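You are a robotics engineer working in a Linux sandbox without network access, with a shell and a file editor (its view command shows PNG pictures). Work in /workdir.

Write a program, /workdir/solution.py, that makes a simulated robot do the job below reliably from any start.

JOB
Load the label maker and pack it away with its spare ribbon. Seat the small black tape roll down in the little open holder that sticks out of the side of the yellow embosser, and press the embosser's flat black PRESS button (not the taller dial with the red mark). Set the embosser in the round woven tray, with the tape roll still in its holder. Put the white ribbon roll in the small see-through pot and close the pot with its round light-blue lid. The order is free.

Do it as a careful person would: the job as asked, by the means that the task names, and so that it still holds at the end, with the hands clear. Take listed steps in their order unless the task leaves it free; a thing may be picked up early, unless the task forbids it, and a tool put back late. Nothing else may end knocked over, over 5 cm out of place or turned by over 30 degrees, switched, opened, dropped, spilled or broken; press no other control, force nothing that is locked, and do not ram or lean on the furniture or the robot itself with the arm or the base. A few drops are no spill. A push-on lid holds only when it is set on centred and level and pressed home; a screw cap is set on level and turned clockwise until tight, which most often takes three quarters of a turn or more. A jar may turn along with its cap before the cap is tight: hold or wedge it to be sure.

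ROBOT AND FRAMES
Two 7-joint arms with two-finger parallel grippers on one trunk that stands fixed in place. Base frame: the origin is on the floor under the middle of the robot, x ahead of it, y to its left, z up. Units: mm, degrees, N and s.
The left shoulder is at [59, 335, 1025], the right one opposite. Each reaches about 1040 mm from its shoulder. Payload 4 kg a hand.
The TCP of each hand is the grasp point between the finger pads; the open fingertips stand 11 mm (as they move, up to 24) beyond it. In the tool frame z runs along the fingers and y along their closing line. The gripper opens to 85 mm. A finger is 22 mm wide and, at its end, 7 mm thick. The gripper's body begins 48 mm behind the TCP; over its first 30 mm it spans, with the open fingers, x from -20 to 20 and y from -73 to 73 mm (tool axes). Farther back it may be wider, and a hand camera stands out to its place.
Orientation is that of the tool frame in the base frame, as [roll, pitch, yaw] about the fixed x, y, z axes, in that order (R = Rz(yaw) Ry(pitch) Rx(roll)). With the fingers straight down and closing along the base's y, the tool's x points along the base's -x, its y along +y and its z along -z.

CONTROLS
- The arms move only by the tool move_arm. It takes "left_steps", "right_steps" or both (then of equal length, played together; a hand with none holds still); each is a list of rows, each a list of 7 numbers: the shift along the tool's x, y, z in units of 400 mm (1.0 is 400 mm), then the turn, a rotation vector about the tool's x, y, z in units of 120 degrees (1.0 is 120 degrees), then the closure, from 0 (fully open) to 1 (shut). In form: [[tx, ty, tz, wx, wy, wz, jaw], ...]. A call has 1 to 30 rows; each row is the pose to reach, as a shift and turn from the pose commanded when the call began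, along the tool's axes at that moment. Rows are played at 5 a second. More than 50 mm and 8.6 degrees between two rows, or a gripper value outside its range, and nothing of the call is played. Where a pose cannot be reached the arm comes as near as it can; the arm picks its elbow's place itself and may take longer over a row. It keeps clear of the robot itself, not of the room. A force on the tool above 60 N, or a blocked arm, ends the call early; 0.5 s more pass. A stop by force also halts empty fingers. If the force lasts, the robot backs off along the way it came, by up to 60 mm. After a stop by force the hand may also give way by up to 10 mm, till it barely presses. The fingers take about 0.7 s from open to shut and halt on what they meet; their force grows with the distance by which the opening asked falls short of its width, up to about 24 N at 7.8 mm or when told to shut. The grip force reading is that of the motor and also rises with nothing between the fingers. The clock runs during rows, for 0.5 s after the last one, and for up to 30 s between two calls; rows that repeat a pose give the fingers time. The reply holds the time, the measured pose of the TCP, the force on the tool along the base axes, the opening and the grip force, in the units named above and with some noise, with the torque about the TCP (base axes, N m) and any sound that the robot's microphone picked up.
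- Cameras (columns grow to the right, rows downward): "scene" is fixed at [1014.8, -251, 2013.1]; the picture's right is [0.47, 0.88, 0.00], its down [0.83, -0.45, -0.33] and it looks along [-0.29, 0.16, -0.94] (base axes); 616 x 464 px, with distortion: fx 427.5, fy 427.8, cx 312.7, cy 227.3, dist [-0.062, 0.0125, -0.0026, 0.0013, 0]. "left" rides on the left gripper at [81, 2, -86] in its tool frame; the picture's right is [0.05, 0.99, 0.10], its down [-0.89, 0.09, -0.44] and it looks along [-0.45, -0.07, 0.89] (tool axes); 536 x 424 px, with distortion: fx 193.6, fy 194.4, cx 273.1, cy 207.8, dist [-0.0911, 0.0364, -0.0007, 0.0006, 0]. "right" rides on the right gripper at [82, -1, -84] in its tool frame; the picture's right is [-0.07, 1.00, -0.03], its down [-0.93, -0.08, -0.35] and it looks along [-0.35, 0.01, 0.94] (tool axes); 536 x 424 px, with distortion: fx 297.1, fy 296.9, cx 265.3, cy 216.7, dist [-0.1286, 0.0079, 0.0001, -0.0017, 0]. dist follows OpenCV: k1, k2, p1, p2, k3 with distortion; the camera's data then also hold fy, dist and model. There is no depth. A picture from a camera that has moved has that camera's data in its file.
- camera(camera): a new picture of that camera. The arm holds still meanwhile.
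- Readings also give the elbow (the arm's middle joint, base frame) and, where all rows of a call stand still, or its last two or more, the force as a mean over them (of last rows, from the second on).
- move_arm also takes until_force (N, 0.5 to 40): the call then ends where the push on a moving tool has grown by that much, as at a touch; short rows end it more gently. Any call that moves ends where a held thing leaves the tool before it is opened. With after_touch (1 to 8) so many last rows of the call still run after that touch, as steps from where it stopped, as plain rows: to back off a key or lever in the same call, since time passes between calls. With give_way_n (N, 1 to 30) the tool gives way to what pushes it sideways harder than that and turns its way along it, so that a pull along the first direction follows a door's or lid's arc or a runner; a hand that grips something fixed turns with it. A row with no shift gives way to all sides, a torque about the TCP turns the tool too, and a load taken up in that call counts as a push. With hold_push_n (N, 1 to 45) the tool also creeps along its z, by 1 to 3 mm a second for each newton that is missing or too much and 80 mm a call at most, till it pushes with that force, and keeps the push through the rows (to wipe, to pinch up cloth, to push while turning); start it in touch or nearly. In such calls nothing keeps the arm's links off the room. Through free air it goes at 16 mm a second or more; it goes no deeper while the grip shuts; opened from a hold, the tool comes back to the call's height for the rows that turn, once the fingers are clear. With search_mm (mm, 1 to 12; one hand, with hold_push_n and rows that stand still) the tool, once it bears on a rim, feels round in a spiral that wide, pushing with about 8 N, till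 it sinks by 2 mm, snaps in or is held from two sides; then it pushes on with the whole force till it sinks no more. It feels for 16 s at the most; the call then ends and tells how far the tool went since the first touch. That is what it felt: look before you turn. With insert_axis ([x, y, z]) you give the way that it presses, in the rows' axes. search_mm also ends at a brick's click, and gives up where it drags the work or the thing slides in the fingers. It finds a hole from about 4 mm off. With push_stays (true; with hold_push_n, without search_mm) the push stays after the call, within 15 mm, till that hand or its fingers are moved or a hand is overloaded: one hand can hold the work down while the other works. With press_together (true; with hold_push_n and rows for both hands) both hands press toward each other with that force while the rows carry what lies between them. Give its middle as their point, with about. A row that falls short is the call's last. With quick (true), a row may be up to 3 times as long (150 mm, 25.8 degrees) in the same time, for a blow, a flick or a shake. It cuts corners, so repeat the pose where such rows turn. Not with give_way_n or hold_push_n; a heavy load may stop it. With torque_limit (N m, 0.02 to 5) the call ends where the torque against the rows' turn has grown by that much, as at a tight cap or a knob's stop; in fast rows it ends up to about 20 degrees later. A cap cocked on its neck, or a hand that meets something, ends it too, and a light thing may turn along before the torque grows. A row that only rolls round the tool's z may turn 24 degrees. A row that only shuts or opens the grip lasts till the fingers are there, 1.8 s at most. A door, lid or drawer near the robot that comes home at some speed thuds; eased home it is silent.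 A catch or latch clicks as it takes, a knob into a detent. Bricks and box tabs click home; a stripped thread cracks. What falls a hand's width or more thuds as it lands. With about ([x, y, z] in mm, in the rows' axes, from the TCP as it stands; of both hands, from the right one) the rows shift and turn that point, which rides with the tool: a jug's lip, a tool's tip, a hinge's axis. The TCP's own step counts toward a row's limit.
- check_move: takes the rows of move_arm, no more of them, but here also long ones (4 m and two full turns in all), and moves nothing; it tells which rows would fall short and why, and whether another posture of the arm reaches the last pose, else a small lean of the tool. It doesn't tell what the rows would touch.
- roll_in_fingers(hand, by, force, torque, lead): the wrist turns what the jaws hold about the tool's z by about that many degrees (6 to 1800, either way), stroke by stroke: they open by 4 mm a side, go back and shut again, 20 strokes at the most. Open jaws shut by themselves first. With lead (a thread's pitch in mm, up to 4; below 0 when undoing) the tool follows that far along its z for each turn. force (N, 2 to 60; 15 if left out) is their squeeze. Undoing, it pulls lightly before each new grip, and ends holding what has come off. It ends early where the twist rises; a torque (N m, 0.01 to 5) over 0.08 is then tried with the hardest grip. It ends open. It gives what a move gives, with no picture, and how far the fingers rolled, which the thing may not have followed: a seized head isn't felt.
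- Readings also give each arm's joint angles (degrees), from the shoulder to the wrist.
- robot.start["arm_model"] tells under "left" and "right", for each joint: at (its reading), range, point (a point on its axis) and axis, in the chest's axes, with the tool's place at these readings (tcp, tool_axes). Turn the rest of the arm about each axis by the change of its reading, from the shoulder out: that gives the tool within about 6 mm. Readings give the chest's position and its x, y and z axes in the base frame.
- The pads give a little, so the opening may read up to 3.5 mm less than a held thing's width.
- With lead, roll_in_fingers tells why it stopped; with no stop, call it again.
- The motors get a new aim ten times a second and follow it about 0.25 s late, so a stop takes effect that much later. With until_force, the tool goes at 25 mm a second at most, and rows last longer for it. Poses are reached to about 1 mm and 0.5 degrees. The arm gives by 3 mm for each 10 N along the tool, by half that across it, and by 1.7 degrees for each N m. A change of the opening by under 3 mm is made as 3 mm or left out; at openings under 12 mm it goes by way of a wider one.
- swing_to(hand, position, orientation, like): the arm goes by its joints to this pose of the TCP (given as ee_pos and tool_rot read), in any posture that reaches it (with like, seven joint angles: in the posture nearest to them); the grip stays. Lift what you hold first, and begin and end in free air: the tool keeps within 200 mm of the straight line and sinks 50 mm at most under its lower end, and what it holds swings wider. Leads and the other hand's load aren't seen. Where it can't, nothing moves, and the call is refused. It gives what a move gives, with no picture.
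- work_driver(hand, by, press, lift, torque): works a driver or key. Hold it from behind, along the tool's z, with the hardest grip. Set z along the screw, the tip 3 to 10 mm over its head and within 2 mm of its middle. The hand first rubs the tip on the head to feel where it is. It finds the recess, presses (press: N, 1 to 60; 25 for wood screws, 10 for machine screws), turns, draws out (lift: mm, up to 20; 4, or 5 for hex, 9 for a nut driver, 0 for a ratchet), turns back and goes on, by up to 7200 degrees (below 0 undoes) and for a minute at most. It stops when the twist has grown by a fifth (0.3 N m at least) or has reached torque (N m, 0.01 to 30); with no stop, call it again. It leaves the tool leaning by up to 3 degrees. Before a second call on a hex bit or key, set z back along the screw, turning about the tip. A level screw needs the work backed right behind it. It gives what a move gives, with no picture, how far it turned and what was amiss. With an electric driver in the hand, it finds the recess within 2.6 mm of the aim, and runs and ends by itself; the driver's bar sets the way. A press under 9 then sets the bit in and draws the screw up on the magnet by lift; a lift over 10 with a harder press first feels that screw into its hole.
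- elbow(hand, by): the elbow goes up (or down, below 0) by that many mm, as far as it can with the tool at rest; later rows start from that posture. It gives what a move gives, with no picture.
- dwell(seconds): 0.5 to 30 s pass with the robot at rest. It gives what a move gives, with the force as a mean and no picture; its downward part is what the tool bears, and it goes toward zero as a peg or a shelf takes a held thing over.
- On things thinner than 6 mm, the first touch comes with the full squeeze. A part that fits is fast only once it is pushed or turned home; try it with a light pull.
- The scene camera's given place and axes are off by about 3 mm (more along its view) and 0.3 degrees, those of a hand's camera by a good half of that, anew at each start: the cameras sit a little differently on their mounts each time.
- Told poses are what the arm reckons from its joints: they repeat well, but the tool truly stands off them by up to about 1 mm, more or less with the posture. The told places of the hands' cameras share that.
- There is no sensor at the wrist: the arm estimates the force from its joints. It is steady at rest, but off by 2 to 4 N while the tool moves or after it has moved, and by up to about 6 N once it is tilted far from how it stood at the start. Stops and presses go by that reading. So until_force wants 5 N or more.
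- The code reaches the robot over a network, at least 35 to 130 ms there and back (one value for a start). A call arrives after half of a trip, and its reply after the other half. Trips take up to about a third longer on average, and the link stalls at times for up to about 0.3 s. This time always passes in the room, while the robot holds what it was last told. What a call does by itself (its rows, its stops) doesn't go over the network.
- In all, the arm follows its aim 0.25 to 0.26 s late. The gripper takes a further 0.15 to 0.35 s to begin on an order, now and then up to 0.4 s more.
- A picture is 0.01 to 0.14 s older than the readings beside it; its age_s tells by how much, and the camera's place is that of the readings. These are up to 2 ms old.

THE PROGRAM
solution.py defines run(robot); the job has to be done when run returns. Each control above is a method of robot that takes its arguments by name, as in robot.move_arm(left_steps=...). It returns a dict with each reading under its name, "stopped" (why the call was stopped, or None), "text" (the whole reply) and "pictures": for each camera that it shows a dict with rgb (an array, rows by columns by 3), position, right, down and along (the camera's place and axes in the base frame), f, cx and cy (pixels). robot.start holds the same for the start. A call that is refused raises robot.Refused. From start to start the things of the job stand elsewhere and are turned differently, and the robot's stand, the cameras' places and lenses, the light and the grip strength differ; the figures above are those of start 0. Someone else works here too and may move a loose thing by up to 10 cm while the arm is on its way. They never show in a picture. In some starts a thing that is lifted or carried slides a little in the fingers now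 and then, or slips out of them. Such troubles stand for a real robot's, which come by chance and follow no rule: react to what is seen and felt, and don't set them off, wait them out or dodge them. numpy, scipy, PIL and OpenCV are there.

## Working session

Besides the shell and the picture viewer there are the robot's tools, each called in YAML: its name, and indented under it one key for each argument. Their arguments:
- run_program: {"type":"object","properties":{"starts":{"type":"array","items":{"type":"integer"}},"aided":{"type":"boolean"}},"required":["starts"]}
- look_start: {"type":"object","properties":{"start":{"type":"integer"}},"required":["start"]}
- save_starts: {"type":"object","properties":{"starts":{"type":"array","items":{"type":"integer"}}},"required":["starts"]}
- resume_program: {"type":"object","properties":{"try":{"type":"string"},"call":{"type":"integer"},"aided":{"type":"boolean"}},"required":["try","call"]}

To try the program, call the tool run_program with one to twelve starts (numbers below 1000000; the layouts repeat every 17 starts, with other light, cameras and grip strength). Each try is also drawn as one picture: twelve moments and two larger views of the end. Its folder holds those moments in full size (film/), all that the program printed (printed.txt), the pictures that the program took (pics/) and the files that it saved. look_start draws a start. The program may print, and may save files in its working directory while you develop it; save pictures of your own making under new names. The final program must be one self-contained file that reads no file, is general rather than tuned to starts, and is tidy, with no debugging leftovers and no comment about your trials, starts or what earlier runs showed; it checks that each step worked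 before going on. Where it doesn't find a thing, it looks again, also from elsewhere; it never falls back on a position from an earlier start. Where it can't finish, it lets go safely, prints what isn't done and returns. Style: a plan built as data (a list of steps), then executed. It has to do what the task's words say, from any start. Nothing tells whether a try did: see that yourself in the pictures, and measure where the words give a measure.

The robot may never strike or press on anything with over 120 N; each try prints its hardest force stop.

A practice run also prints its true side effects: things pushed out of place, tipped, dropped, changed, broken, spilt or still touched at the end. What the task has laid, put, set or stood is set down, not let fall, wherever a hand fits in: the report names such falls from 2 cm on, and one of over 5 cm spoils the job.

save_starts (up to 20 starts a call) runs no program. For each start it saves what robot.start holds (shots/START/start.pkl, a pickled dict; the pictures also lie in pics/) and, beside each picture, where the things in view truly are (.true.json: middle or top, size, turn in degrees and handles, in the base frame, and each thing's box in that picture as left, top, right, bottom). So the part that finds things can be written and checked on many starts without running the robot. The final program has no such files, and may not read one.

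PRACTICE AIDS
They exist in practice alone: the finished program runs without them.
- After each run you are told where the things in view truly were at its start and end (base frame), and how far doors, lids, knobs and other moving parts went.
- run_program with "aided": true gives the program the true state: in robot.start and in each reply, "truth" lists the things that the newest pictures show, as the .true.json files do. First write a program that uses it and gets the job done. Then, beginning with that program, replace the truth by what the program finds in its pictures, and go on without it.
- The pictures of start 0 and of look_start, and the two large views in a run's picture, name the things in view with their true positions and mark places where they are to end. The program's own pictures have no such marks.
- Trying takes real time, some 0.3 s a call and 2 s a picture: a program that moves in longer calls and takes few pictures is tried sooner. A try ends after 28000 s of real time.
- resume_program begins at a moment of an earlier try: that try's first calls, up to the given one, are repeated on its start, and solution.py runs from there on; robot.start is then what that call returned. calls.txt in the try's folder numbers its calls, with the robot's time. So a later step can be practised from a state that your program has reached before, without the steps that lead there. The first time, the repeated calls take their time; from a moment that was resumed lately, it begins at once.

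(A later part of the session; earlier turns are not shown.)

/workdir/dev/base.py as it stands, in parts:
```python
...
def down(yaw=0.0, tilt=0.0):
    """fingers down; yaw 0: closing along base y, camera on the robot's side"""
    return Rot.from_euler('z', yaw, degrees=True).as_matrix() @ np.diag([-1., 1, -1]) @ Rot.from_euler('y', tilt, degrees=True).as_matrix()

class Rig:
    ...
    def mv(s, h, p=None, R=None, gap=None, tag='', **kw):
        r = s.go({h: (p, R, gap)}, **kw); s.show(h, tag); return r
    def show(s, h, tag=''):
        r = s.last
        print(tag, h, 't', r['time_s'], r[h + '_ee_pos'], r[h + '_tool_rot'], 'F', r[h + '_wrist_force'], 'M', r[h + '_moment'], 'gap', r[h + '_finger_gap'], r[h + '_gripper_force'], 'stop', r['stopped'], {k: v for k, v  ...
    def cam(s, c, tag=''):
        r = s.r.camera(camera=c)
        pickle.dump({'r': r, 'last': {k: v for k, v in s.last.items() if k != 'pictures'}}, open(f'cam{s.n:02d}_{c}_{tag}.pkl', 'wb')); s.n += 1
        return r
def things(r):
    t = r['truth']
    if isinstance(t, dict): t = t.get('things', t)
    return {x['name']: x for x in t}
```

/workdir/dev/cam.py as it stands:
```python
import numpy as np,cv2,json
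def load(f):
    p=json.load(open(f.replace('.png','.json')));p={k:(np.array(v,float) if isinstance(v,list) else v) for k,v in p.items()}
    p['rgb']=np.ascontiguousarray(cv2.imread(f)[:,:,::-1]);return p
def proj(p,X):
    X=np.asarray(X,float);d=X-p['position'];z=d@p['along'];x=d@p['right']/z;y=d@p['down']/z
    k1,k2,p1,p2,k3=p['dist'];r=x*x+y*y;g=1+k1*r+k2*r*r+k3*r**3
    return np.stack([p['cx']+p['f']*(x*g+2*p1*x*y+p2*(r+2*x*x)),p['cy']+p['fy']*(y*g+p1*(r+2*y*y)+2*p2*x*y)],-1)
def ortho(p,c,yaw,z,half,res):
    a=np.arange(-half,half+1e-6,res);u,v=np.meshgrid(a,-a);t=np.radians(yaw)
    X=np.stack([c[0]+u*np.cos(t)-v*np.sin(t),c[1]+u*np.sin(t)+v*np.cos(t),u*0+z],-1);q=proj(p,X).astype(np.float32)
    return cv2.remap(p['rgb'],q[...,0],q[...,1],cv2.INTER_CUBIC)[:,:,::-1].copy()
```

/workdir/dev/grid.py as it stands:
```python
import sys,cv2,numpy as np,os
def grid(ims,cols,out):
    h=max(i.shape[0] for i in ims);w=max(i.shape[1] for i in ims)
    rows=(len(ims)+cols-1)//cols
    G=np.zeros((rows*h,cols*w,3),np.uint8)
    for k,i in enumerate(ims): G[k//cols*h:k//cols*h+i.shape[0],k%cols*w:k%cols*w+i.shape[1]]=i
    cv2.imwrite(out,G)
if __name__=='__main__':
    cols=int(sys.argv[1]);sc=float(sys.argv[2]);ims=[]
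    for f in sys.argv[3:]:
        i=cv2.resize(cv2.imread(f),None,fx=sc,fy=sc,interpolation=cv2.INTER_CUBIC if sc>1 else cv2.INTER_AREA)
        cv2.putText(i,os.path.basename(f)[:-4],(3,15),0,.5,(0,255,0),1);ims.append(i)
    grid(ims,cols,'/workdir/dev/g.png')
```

View /workdir/dev/g.png

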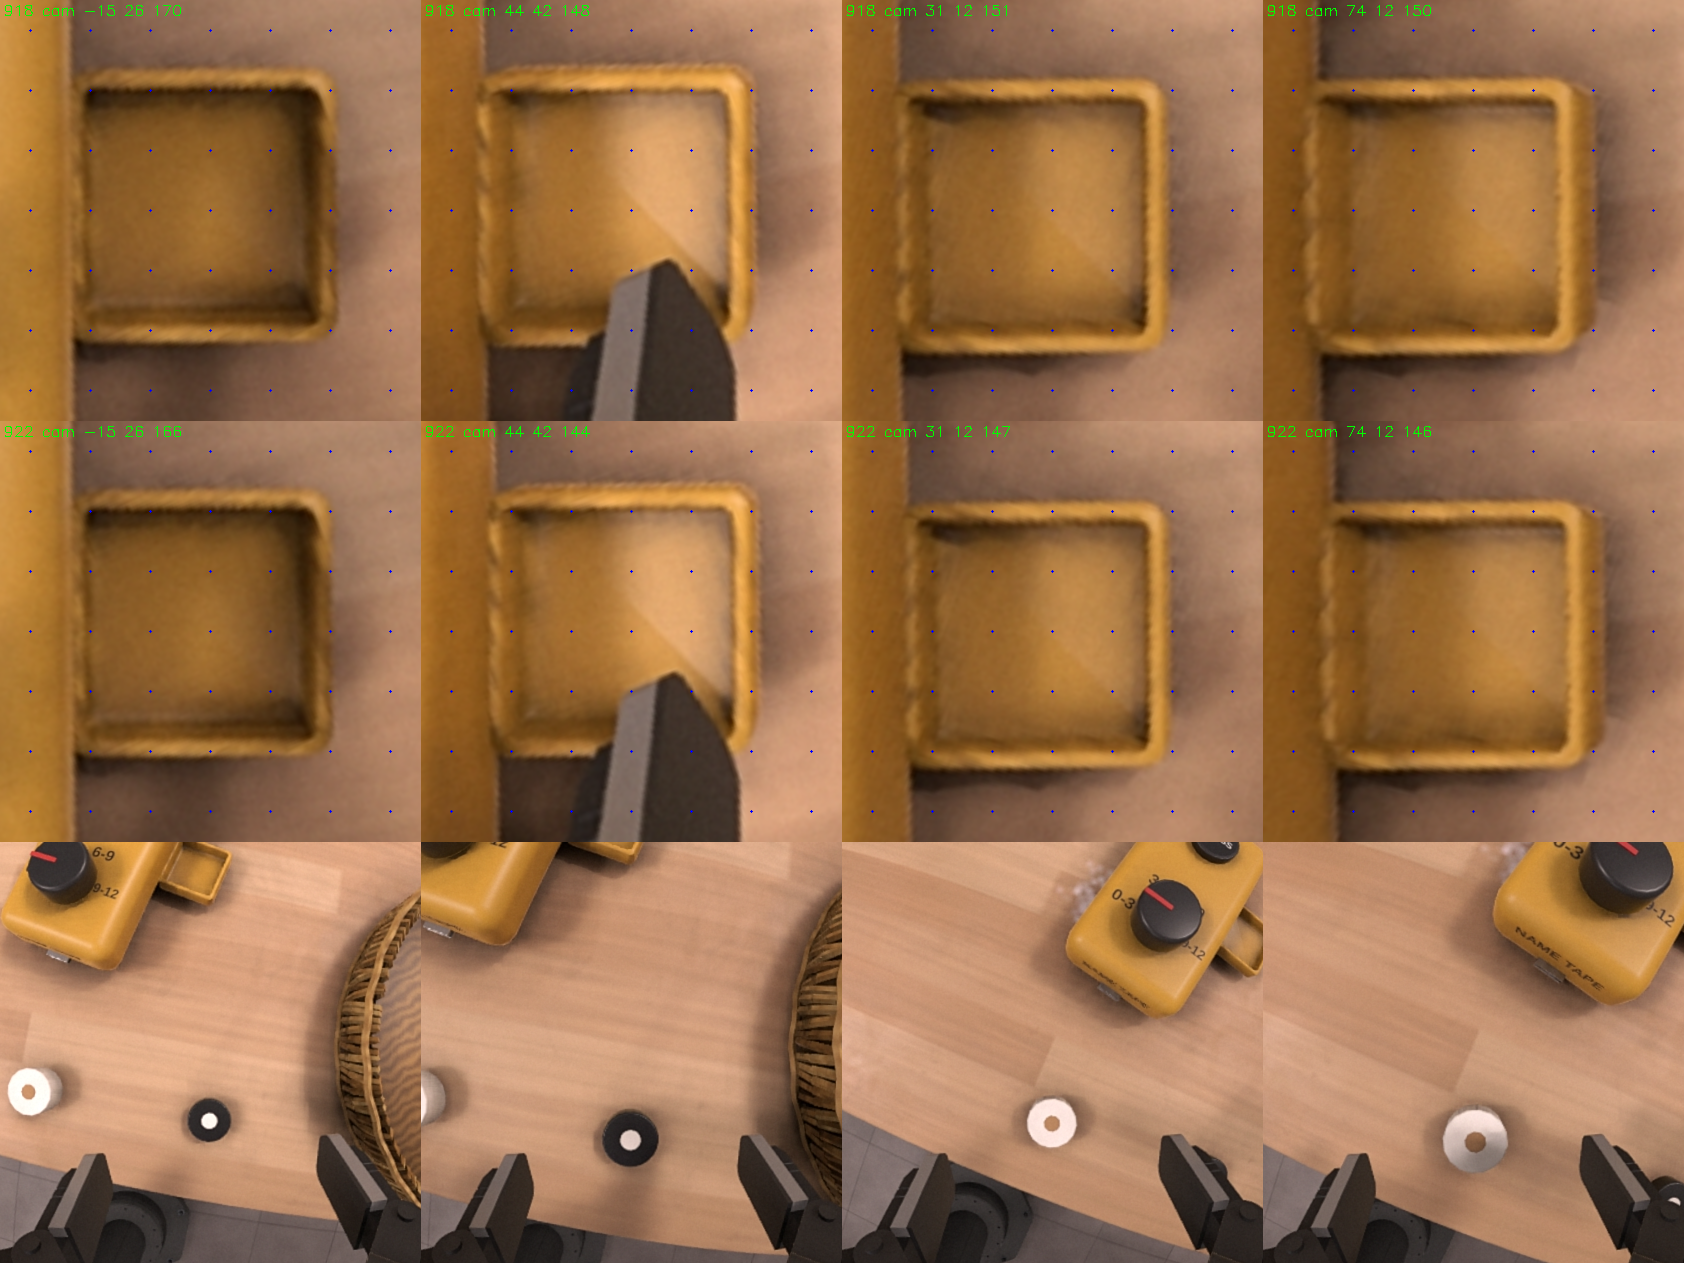

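```bash
cd /workdir && cat >> dev/base.py <<'E'
def azim(h, p):
    sh = np.array([59, 335 if h == 'left' else -335])
    return np.degrees(np.arctan2(p[1]-sh[1], p[0]-sh[0]))
def lean(h, p, t):
    return down(azim(h, p) + 180, t)
def ready(g):
    for h, y in (('left', 335), ('right', -335)):
        R = down(180, 25)
        g.last = g.r.swing_to(hand=h, position=[450, y, 1120], orientation=[float(x) for x in Rot.from_matrix(R).as_euler('xyz', degrees=True)], like=[0, 0, 0, 95, 0, 60, 0])
        g.show(h, 'ready'); print(g.last[h+'_joint angles'])
E
cat dev/base.py > solution.py; cat >> solution.py <<'E'
def run(robot):
    g = Rig(robot)
    ready(g)
    T = things(g.cam('scene'))
    e = np.array(T['tape embosser']['centre']); z0 = T['tape embosser']['foot_top_z'][0]
    bay = np.array(T['tape embosser tape bay']['top'])
    yaw = T['tape embosser']['yaw']; ux = np.array([np.cos(np.radians(yaw)), np.sin(np.radians(yaw)), 0]); uy = np.cross([0,0,1], ux)
    def at(h, p, t, cam=True):
        r = g.mv(h, p, lean(h, p, t)); print([v for k, v in r.items() if 'reach' in k])
        if cam: return g.cam(h)
    for n in ['lid', 'weaning pot']:
        c = T[n]['centre']
        T.update(things(at('left', [c[0], c[1], z0 + 130], 30))); c = T[n]['centre']
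        at('left', [c[0]-20, c[1], z0 + 70], 30)
        at('left', [c[0]-130, c[1]+10, z0 + 50], 10)
        at('left', [c[0], c[1], z0 + 130], 30, False)
    def probe(h, p, R, tag, top=45, gap=0):
        g.mv(h, [p[0], p[1], z0+100], R, gap=gap)
        g.mv(h, [p[0], p[1], z0+top+24], R, hold=2)
        g.mv(h, [p[0], p[1], z0+0], R, step=3, until_force=6, tag='TOUCH '+tag)
        g.last = robot.dwell(seconds=0.5); g.show(h, 'TOUCH dwell')
        g.cam(h, tag)
        g.mv(h, [p[0], p[1], z0+100], R)
    R = down(yaw, 0)
    print('z0', z0)
    probe('left', bay + ux*70, R, 'table', 10)
    probe('left', bay + ux*70, R, 'table32', 10, 32)
    probe('left', bay + ux*70, R, 'table70', 10, 70)
    probe('left', bay + ux*70, R, 'table85', 10, 85)
    R = down(yaw, 5)
    probe('left', bay + ux*30, R, 'rim', 30)
    probe('left', bay + ux*2, R, 'floor', 30)
    at('left', [450, 335, 1120], 25, False)
    c = np.array(T['seagrass tray']['centre'])
    at('right', [c[0]-60, c[1], z0+220], 30)
    at('right', [c[0], c[1], z0+120], 30)
    for d in (40, 100, 115, 122):
        probe('right', c - [d, 0, 0], down(180), 'tray%d' % d, 55)
E
```

```text
(no output)
```

run_program:
  starts: [14]
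  aided: true

```text
start 14: the program ran to its end; ended at 117 s after 82 calls; force stops 0; side effects: none; picture: runs/004_start14/film.png
truly, at the start (base frame, mm): embossing tape roll middle [568.0, 193.0, 905.0], turned 79.0 degrees; tape embosser tape bay top [679.0, 48.0, 908.0], turned 94.0 degrees; tape embosser press button middle [658.0, -19.0, 948.0], slid to -0.0 (shut 0.0, open 3.0); tape embosser middle [702.0, 5.0, 922.0], turned 94.0 degrees; seagrass tray middle [710.0, -263.0, 923.0], turned -102.0 degrees; ribbon roll middle [602.0, -102.0, 909.0], turned -66.0 degrees; weaning pot middle [710.0, 249.0, 923.0], turned -98.0 degrees; lid middle [592.0, 302.0, 904.0], turned -55.0 degrees; stain brush middle [666.0, 377.0, 916.0], turned 18.0 degrees
truly, at the end (base frame, mm): embossing tape roll middle [568.0, 193.0, 905.0], turned 79.0 degrees; tape embosser tape bay top [679.0, 48.0, 908.0], turned 94.0 degrees; tape embosser press button middle [658.0, -19.0, 948.0], slid to -0.0 (shut 0.0, open 3.0); tape embosser middle [702.0, 5.0, 922.0], turned 94.0 degrees; seagrass tray middle [710.0, -263.0, 923.0], turned -102.0 degrees; ribbon roll middle [602.0, -102.0, 909.0], turned -66.0 degrees; weaning pot middle [710.0, 249.0, 923.0], turned -98.0 degrees; lid middle [592.0, 302.0, 904.0], turned -55.0 degrees; tape embosser size wheel middle [738.0, -14.0, 955.0], turned to 0.0 degrees (shut 0.0, open 180.0); stain brush middle [666.0, 377.0, 916.0], turned 18.0 degrees; stained shirt middle [653.0, 531.0, 912.0], turned -94.0 degrees; ink pad middle [972.0, -325.0, 907.0], turned -46.0 degrees; worn sock middle [824.0, 408.0, 902.0], its own corners [[787.0, 490.0, 902.0], [788.0, 329.0, 902.0], [857.0, 326.0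, 902.0], [855.0, 486.0, 902.0]], 100% lying open; rubber stamp middle [1009.0, -140.0, 938.0], turned -49.0 degrees
truly, parts that move: tape embosser press button slides from 0 (shut) to 3 (open) mm: -0 at the start, -0 to -0 on the way, -0 at the end; tape embosser size wheel turns from 0 (shut) to 180 (open) degrees: 0 at the start, 0 to 0 on the way, 0 at the end; sorting island colours bin turns from 0 (shut) to 38 (open) degrees: -0 at the start, -0 to -0 on the way, -0 at the end
.9, -0.2, 0.2] F [-0.8, -0.5, 0.4] M [0.0, -0.15, -0.09] gap 0.0 46.7 stop None {}
 right t 91.3 [609.5, -263.2, 999.4] [-179.7, -0.2, 0.2] F [-0.2, 0.7, -0.2] M [0.11, -0.11, 0.08] gap 0.0 47.0 stop None {}
 right t 92.5 [610.0, -263.2, 976.8] [-179.9, 0.5, -0.3] F [-0.6, -0.6, 0.6] M [0.22, -0.18, 0.03] gap 0.0 46.5 stop None {}
TOUCH tray100 right t 96.9 [610.2, -263.3, 929.2] [179.8, 0.0, 0.0] F [-2.0, 0.7, 1.1] M [0.18, -0.25, 0.09] gap 0.0 46.6 stop stopped in row 19 (right hand): the force on the tool changed by as much as was asked; the commanded pose now lies on the row's line, as far along as the tool got {}
TOUCH dwell right t 98.0 [610.4, -263.3, 929.2] [179.8, 0.0, 0.0] F [-1.7, 0.9, 0.4] M [0.16, -0.25, 0.08] gap 0.0 46.5 stop None {}
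 right t 99.2 [610.2, -263.5, 998.8] [179.8, -0.1, 0.0] F [0.0, 0.2, 0.4] M [-0.01, 0.13, -0.04] gap 0.0 46.7 stop None {}
 right t 100.0 [594.9, -262.7, 998.8] [-179.6, -0.1, 0.0] F [-0.2, -0.1, 0.8] M [-0.02, -0.03, -0.02] gap 0.0 45.5 stop None {}
 right t 101.2 [594.7, -263.0, 978.0] [180.0, 0.3, 0.1] F [0.4, -0.1, 1.4] M [0.09, -0.07, -0.01] gap 0.0 46.7 stop None {}
TOUCH tray115 right t 105.7 [595.1, -263.0, 928.9] [-180.0, 0.1, 0.1] F [-1.1, 0.1, 2.0] M [0.03, -0.13, 0.02] gap 0.0 47.9 stop stopped in row 19 (right hand): the force on the tool changed by as much as was asked; the commanded pose now lies on the row's line, as far along as the tool got {}
TOUCH dwell right t 106.8 [595.2, -263.0, 928.9] [-180.0, 0.1, 0.1] F [-1.0, 0.2, 1.5] M [0.03, -0.13, -0.01] gap 0.0 47.9 stop None {}
 right t 108.0 [595.5, -263.1, 999.3] [-180.0, 0.0, 0.1] F [-0.3, 0.4, 0.6] M [-0.07, -0.01, -0.08] gap 0.0 46.2 stop None {}
 right t 108.8 [587.4, -262.2, 998.5] [-180.0, 0.1, 0.1] F [-1.4, 0.6, 1.2] M [-0.03, -0.15, -0.16] gap 0.0 46.4 stop None {}
 right t 110.0 [588.1, -263.9, 977.9] [179.8, -0.4, -0.4] F [-0.2, 1.2, 0.6] M [-0.07, -0.01, -0.02] gap 0.0 46.3 stop None {}
TOUCH tray122 right t 114.5 [587.8, -263.0, 929.3] [-179.9, -0.1, 0.0] F [-1.6, 0.0, 1.6] M [0.05, -0.35, 0.08] gap 0.0 46.3 stop stopped in row 19 (right hand): the force on the tool changed by as much as was asked; the commanded pose now lies on the row's line, as far along as the tool got {}
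TOUCH dwell right t 115.6 [587.9, -263.0, 929.3] [-179.9, -0.2, 0.0] F [-1.7, 0.0, 2.5] M [0.04, -0.33, 0.06] gap 0.0 46.8 stop None {}
 right t 116.8 [588.1, -262.5, 999.7] [179.9, -0.1, -0.1] F [-0.2, 0.6, 1.4] M [0.04, 0.06, -0.1] gap 0.0 46.5 stop None {}
```

```bash
cd /workdir && grep -A1 ready runs/004_start14/printed.txt | cut -c1-150; grep -E 'TOUCH [a-ce-z]|z0|row [0-9]+ \(row' runs/004_start14/printed.txt | cut -c1-150; python3 dev/grid.py 3 1.1 $(ls runs/004_start14/pics/*left.png | sed -n '2,7p;13p') $(ls runs/004_start14/pics/*right.png | sed -n '2,3p')
```

```text
ready left t 7.8 [449.5, 334.8, 1119.3] [-180.0, -25.1, -0.3] F [0.5, -0.9, 0.1] M [-0.12, 0.0, 0.0] gap 85.3 0.0 stop None {}
[-3.0, -7.2, -1.2, 105.0, -1.2, 57.2, 2.5]
ready right t 15.7 [449.9, -334.6, 1119.9] [-180.0, -25.0, -0.1] F [-0.2, 1.4, 0.9] M [-0.2, 0.08, -0.01] gap 85.3 0.0 stop None {}
[1.5, -7.2, 2.4, 104.8, -0.1, 57.4, 0.8]
z0 899.0
TOUCH table left t 34.7 [674.7, 118.2, 923.8] [-180.0, 0.0, -86.3] F [1.1, 0.0, 1.1] M [0.08, 0.06, -0.21] gap 0.0 46.6 stop stopped in row 6 (left ha
TOUCH table32 left t 41.6 [674.4, 117.9, 923.3] [-179.8, 0.3, -86.3] F [0.2, -0.2, 1.2] M [0.02, 0.05, -0.34] gap 32.1 0.0 stop stopped in row 6 (left
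TOUCH table70 left t 49.1 [674.6, 118.1, 916.4] [-179.9, -0.1, -86.3] F [-1.1, -0.3, 0.3] M [0.07, -0.38, -0.11] gap 70.0 0.1 stop stopped in row 9 (l
TOUCH table85 left t 57.0 [674.7, 117.5, 911.2] [-179.9, 0.1, -85.9] F [-0.7, -1.3, 0.7] M [0.13, -0.14, -0.06] gap 84.8 0.7 stop stopped in row 11 (l
TOUCH rim left t 64.5 [677.5, 78.8, 937.3] [-179.9, -4.9, -85.7] F [-0.4, 1.6, 2.0] M [0.04, -0.07, -0.31] gap 0.0 48.2 stop stopped in row 9 (left ha
TOUCH floor left t 72.1 [679.7, 50.1, 934.0] [-179.9, -5.1, -85.7] F [-1.1, 1.2, 2.6] M [-0.34, 0.02, 0.01] gap 0.0 48.0 stop stopped in row 11 (left 
TOUCH tray40 right t 87.9 [670.4, -263.6, 929.3] [179.9, 0.1, -0.3] F [-1.6, 0.2, 1.8] M [0.0, -0.26, 0.09] gap 0.0 46.8 stop stopped in row 20 (right
TOUCH tray100 right t 96.9 [610.2, -263.3, 929.2] [179.8, 0.0, 0.0] F [-2.0, 0.7, 1.1] M [0.18, -0.25, 0.09] gap 0.0 46.6 stop stopped in row 19 (righ
TOUCH tray115 right t 105.7 [595.1, -263.0, 928.9] [-180.0, 0.1, 0.1] F [-1.1, 0.1, 2.0] M [0.03, -0.13, 0.02] gap 0.0 47.9 stop stopped in row 19 (ri
TOUCH tray122 right t 114.5 [587.8, -263.0, 929.3] [-179.9, -0.1, 0.0] F [-1.6, 0.0, 1.6] M [0.05, -0.35, 0.08] gap 0.0 46.3 stop stopped in row 19 (r
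```

View /workdir/dev/g.png

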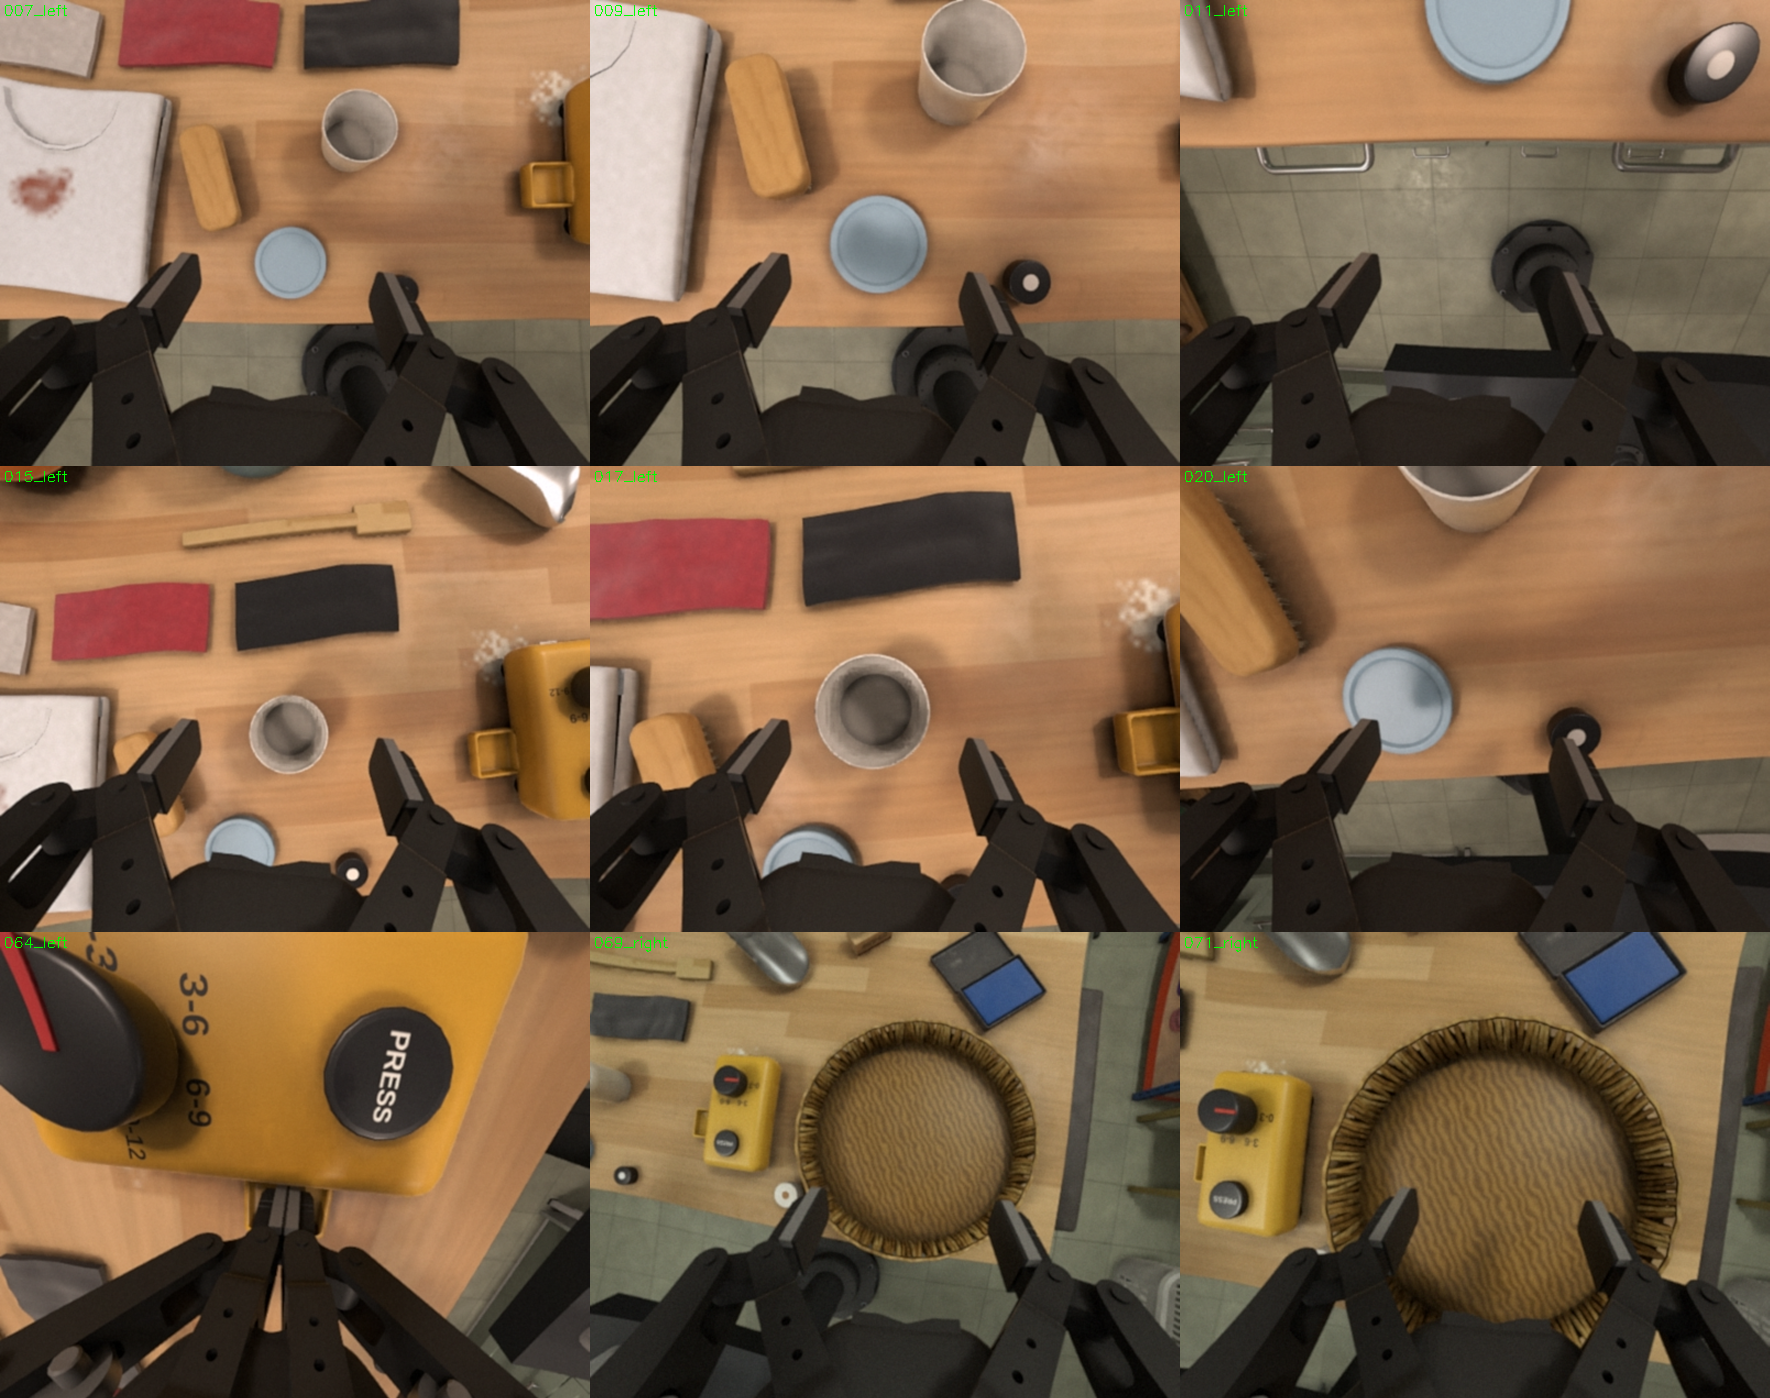

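```bash
cd /workdir && mkdir -p src && cat > src/a_head.py <<'E'
"""Load the label maker, set it in the tray, and shut the spare ribbon in its pot."""
from collections import namedtuple

import cv2
import numpy as np
from scipy import ndimage
from scipy.spatial.transform import Rotation

HANDS = ("left", "right")
UP = np.array([0.0, 0.0, 1.0])

# Shapes of the things, in mm; heights count from the thing's foot.
RADIUS = {"tape": 16.0, "ribbon": 17.5, "lid": 35.0, "pot": 31.0, "tray": 153.0}
HEIGHT = {"tape": 12.0, "ribbon": 20.0, "lid": 9.6, "pot": 47.3, "tray": 48.0, "embosser": 45.0}
TRAY_FLOOR, TRAY_FLOOR_RADIUS = 5.3, 128.0
# The embosser's own frame: origin under the body's middle, x to the holder, y to the button.
BODY_HALF = np.array([45.0, 75.0])
HOLDER_AT, HOLDER_HALF, HOLDER_RIM = np.array([66.0, 15.0]), 22.0, 14.5
BUTTON_AT, BUTTON_RADIUS, BUTTON_TOP = np.array([0.0, 40.0]), 18.0, 52.0
DIAL_AT, DIAL_RADIUS, DIAL_TOP = np.array([0.0, -40.0]), 19.0, 67.0


class Setback(Exception):
    """A step did not go as meant and has to be taken up again."""


# ---------------------------------------------------------------- geometry

def turn_z(degrees):
    return Rotation.from_euler("z", degrees, degrees=True).as_matrix()


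def heading(degrees):
    return turn_z(degrees)[:, 0]


def bearing(vector):
    return np.degrees(np.arctan2(vector[1], vector[0]))


def wrap(degrees):
    return (degrees + 180.0) % 360.0 - 180.0


def norm(vectors):
    return np.linalg.norm(vectors, axis=-1)


def unit(vectors):
    return vectors / np.maximum(norm(vectors), 1e-9)[..., None]


def apart(a, b):
    """Distance between two places as seen from above."""
    return norm(a[..., :2] - b[..., :2])


def at_height(place, z):
    return np.array([place[0], place[1], z], float)


def leaning(azimuth, lean):
    """Tool axes with a level closing line, the fingers and the camera toward the azimuth."""
    pitch = Rotation.from_euler("y", lean, degrees=True).as_matrix()
    return turn_z(azimuth) @ np.diag([1.0, -1.0, -1.0]) @ pitch


class Place(namedtuple("Place", "foot yaw", defaults=(0.0,))):
    """Where a thing stands: the middle of its foot, and its turn in degrees."""

    def point(self, offset, height=0.0):
        return self.foot + turn_z(self.yaw) @ at_height(offset, height)

    def local(self, points):
        return (points - self.foot) @ turn_z(self.yaw)


def tip_length(gap):
    """How far the fingertips stand beyond the TCP: they swing on links as the jaws move."""
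    return np.sqrt(57.15 ** 2 - (gap / 2 - 6.0) ** 2) - 32.8


def hand_points(gap):
    """Points on the skin of the gripper, its camera and the wrist, in tool axes."""
    tip, inner = tip_length(gap), gap / 2
    sections = [(tip, 11, inner, inner + 7.5), (tip - 14, 11, inner, inner + 8),
                (tip - 28, 13, inner, inner + 17), (tip - 44, 18, inner, inner + 28),
                (-35, 20, inner, 45 + 0.3 * gap), (-50, 20, 0, 62 + 0.13 * gap),
                (-66, 20, 0, 64 + 0.11 * gap), (-82, 36, 0, 50), (-110, 38, 0, 40),
                (-150, 40, 0, 40), (-220, 42, 0, 42), (-310, 50, 0, 50)]
    points = [(x, side * y, z) for z, half, near, far in sections for x in (-half, 0, half)
              for y in (near, (near + far) / 2, far) for side in (-1, 1)]
    points += [(x, y, z) for x, z in ((62, -88), (98, -72), (112, -100)) for y in (-24, 0, 24)]
    return np.unique(np.array(points, float), axis=0)


def outside(sideways, above):
    """Distance to an upright solid, from the distances beside it and above it."""
    beyond = np.hypot(np.maximum(sideways, 0), np.maximum(above, 0))
    return beyond + np.minimum(np.maximum(sideways, above), 0)


def distance_to(name, place, points):
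    """Distance from each point to a thing; below zero inside it."""
    local = place.local(points)
    flat, z = local[..., :2], local[..., 2]
    if name == "embosser":
        return np.min([
            outside((np.abs(flat) - BODY_HALF).max(-1), z - HEIGHT[name]),
            outside((np.abs(flat - HOLDER_AT) - HOLDER_HALF).max(-1), z - HOLDER_RIM),
            outside(norm(flat - BUTTON_AT) - BUTTON_RADIUS, z - BUTTON_TOP),
            outside(norm(flat - DIAL_AT) - DIAL_RADIUS, z - DIAL_TOP)], axis=0)
    if name == "tray":
        wall = np.interp(z, [0, HEIGHT[name]], [TRAY_FLOOR_RADIUS + 9, RADIUS[name] - 7])
        return outside(np.abs(norm(flat) - wall) - 8, z - HEIGHT[name])
    return outside(norm(flat) - RADIUS[name], z - HEIGHT[name])


def clearance(points, things):
    """Least distance from a set of points (last axis but one) to any of the things."""
    least = np.full(points.shape[:-2], 100.0)
    for name, place in things.items():
        least = np.minimum(least, distance_to(name, place, points).min(-1))
    return least


class Reach:
    """What one arm can reach with its elbow up."""

    def __init__(self, start, hand):
        model = start["arm_model"][hand]
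        joints = np.array(model["point"], float)
        self.shoulder = np.array(start["chest position"]) + joints[1] @ np.array(start["chest axes"])
        self.upper = norm(joints[3] - joints[1])
        self.fore = norm(joints[5] - joints[3])
        self.tool = norm(np.array(model["tcp"]) - joints[5])
        self.longest = self.upper + self.fore - 8.0

    def margin(self, position, axes):
        """Room left to the arm's limits (mm or degrees); below zero the pose is out of reach."""
        finger = axes[..., :, 2]
        wrist = position - self.tool * finger - self.shoulder
        span = norm(wrist)
        out = unit(wrist)
        lift = unit(UP - out * out[..., 2:])
        cosine = np.clip((self.fore ** 2 + span ** 2 - self.upper ** 2) / (2 * self.fore * span), -1, 1)
        cosine, sine = cosine[..., None], np.sqrt(1 - cosine ** 2)[..., None]
        forearm, under = cosine * out - sine * lift, -sine * out - cosine * lift
        along = (forearm * finger).sum(-1)[..., None]

        def angle(a, b):
            return np.degrees(np.arccos(np.clip((unit(a) * b).sum(-1), -1, 1)))

        bend = angle(forearm, finger)
        twist = angle(finger - along * forearm, under)
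        roll = angle(forearm - along * finger, axes[..., :, 0])
        return np.min([self.longest - span, 2 * (113 - bend), 2 * (bend - 12), 140 - twist, 150 - roll], axis=0)

    def eased(self, position, axes, spare=4.0):
        """The tool axes, leant toward the shoulder just as far as the position needs."""
        home = self.shoulder - position
        distance, back = norm(home), -axes[:, 2]
        cosine = (distance ** 2 + self.tool ** 2 - (self.longest - spare) ** 2) / (2 * distance * self.tool)
        excess = np.arccos(np.clip(back @ unit(home), -1, 1)) - np.arccos(np.clip(cosine, -1, 1))
        if excess <= 0:
            return axes
        return Rotation.from_rotvec(unit(np.cross(back, home)) * excess).as_matrix() @ axes

    def azimuth(self, position):
        return bearing(position - self.shoulder)

E
cat > src/d_plan.py <<'E'

# ---------------------------------------------------------------- planning

Hold = namedtuple("Hold", "position axes normal")
CARRY_LIFT = 62.0
STAND_OFF = 9.0


def wall_holds(normal):
    """Ways for shut fingers to lay an edge flat on one wall of the embosser, in its own frame."""
    along = np.cross(UP, normal)
    wall = normal * (np.abs(normal[:2]) @ BODY_HALF)
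    positions, frames = [], []
    for swing in np.radians(np.arange(-70, 71, 10)):
        for lean in np.radians(np.arange(20, 66, 5)):
            z = -np.cos(lean) * UP - np.sin(lean) * (np.cos(swing) * normal + np.sin(swing) * along)
            if -z @ normal < 0.33:
                continue
            edge = unit(np.cross(normal, z))
            inward = np.cross(edge, z)
            for x, depth, half_edge in ((edge, 7.5, 11), (-edge, 7.5, 11), (inward, 11, 7.5)):
                height = max(26.0, HOLDER_RIM + 5 + half_edge * abs(edge[2]) + 2 * depth * max(inward[2], 0))
                positions.append(wall + height * UP - depth * inward - tip_length(0) * z)
                frames.append(np.column_stack([x, np.cross(z, x), z]))
    return np.array(positions), np.array(frames)
E
cat > dev/t2.py <<'E'
from cam import *;from grid import grid
import glob
ims=[]
t=np.radians(-105);c=np.array([817,-118])+np.array([[np.cos(t),-np.sin(t)],[np.sin(t),np.cos(t)]])@[-21.5,5]
ex=np.array([np.cos(t),np.sin(t),0]);ey=np.array([-np.sin(t),np.cos(t),0]);c=np.array([*c,904])
fs=sorted(glob.glob('/workdir/runs/003_start0/pics/*right.png'))
for f in fs[7:11]:
    p=load(f)
    a=np.arange(-60,60,.2);b=np.arange(80,-20,-.2);u,v=np.meshgrid(a,b)
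    X=c-75*ey+u[...,None]*ex+v[...,None]*[0,0,1];q=proj(p,X).astype(np.float32)
    o=cv2.remap(p['rgb'],q[...,0],q[...,1],cv2.INTER_CUBIC)[:,:,::-1].copy()
    for k in range(0,600,50):
        for l in range(0,500,50): cv2.circle(o,(k,l),1 if l!=400 else 3,(255,0,0),-1)
    ims.append(o)
for f,z in((fs[1],956),(fs[1],971)):
    o=ortho(load(f),c,-105,z,100,.4)
    for k in range(0,501,25):
        for l in range(0,501,25): cv2.circle(o,(k,l),1,(255,0,0) if k!=250 and l!=250 else (0,255,0),-1)
    ims.append(o)
grid(ims,3,'/workdir/dev/g.png')
E
python3 dev/t2.py
```

```text
(no output)
```

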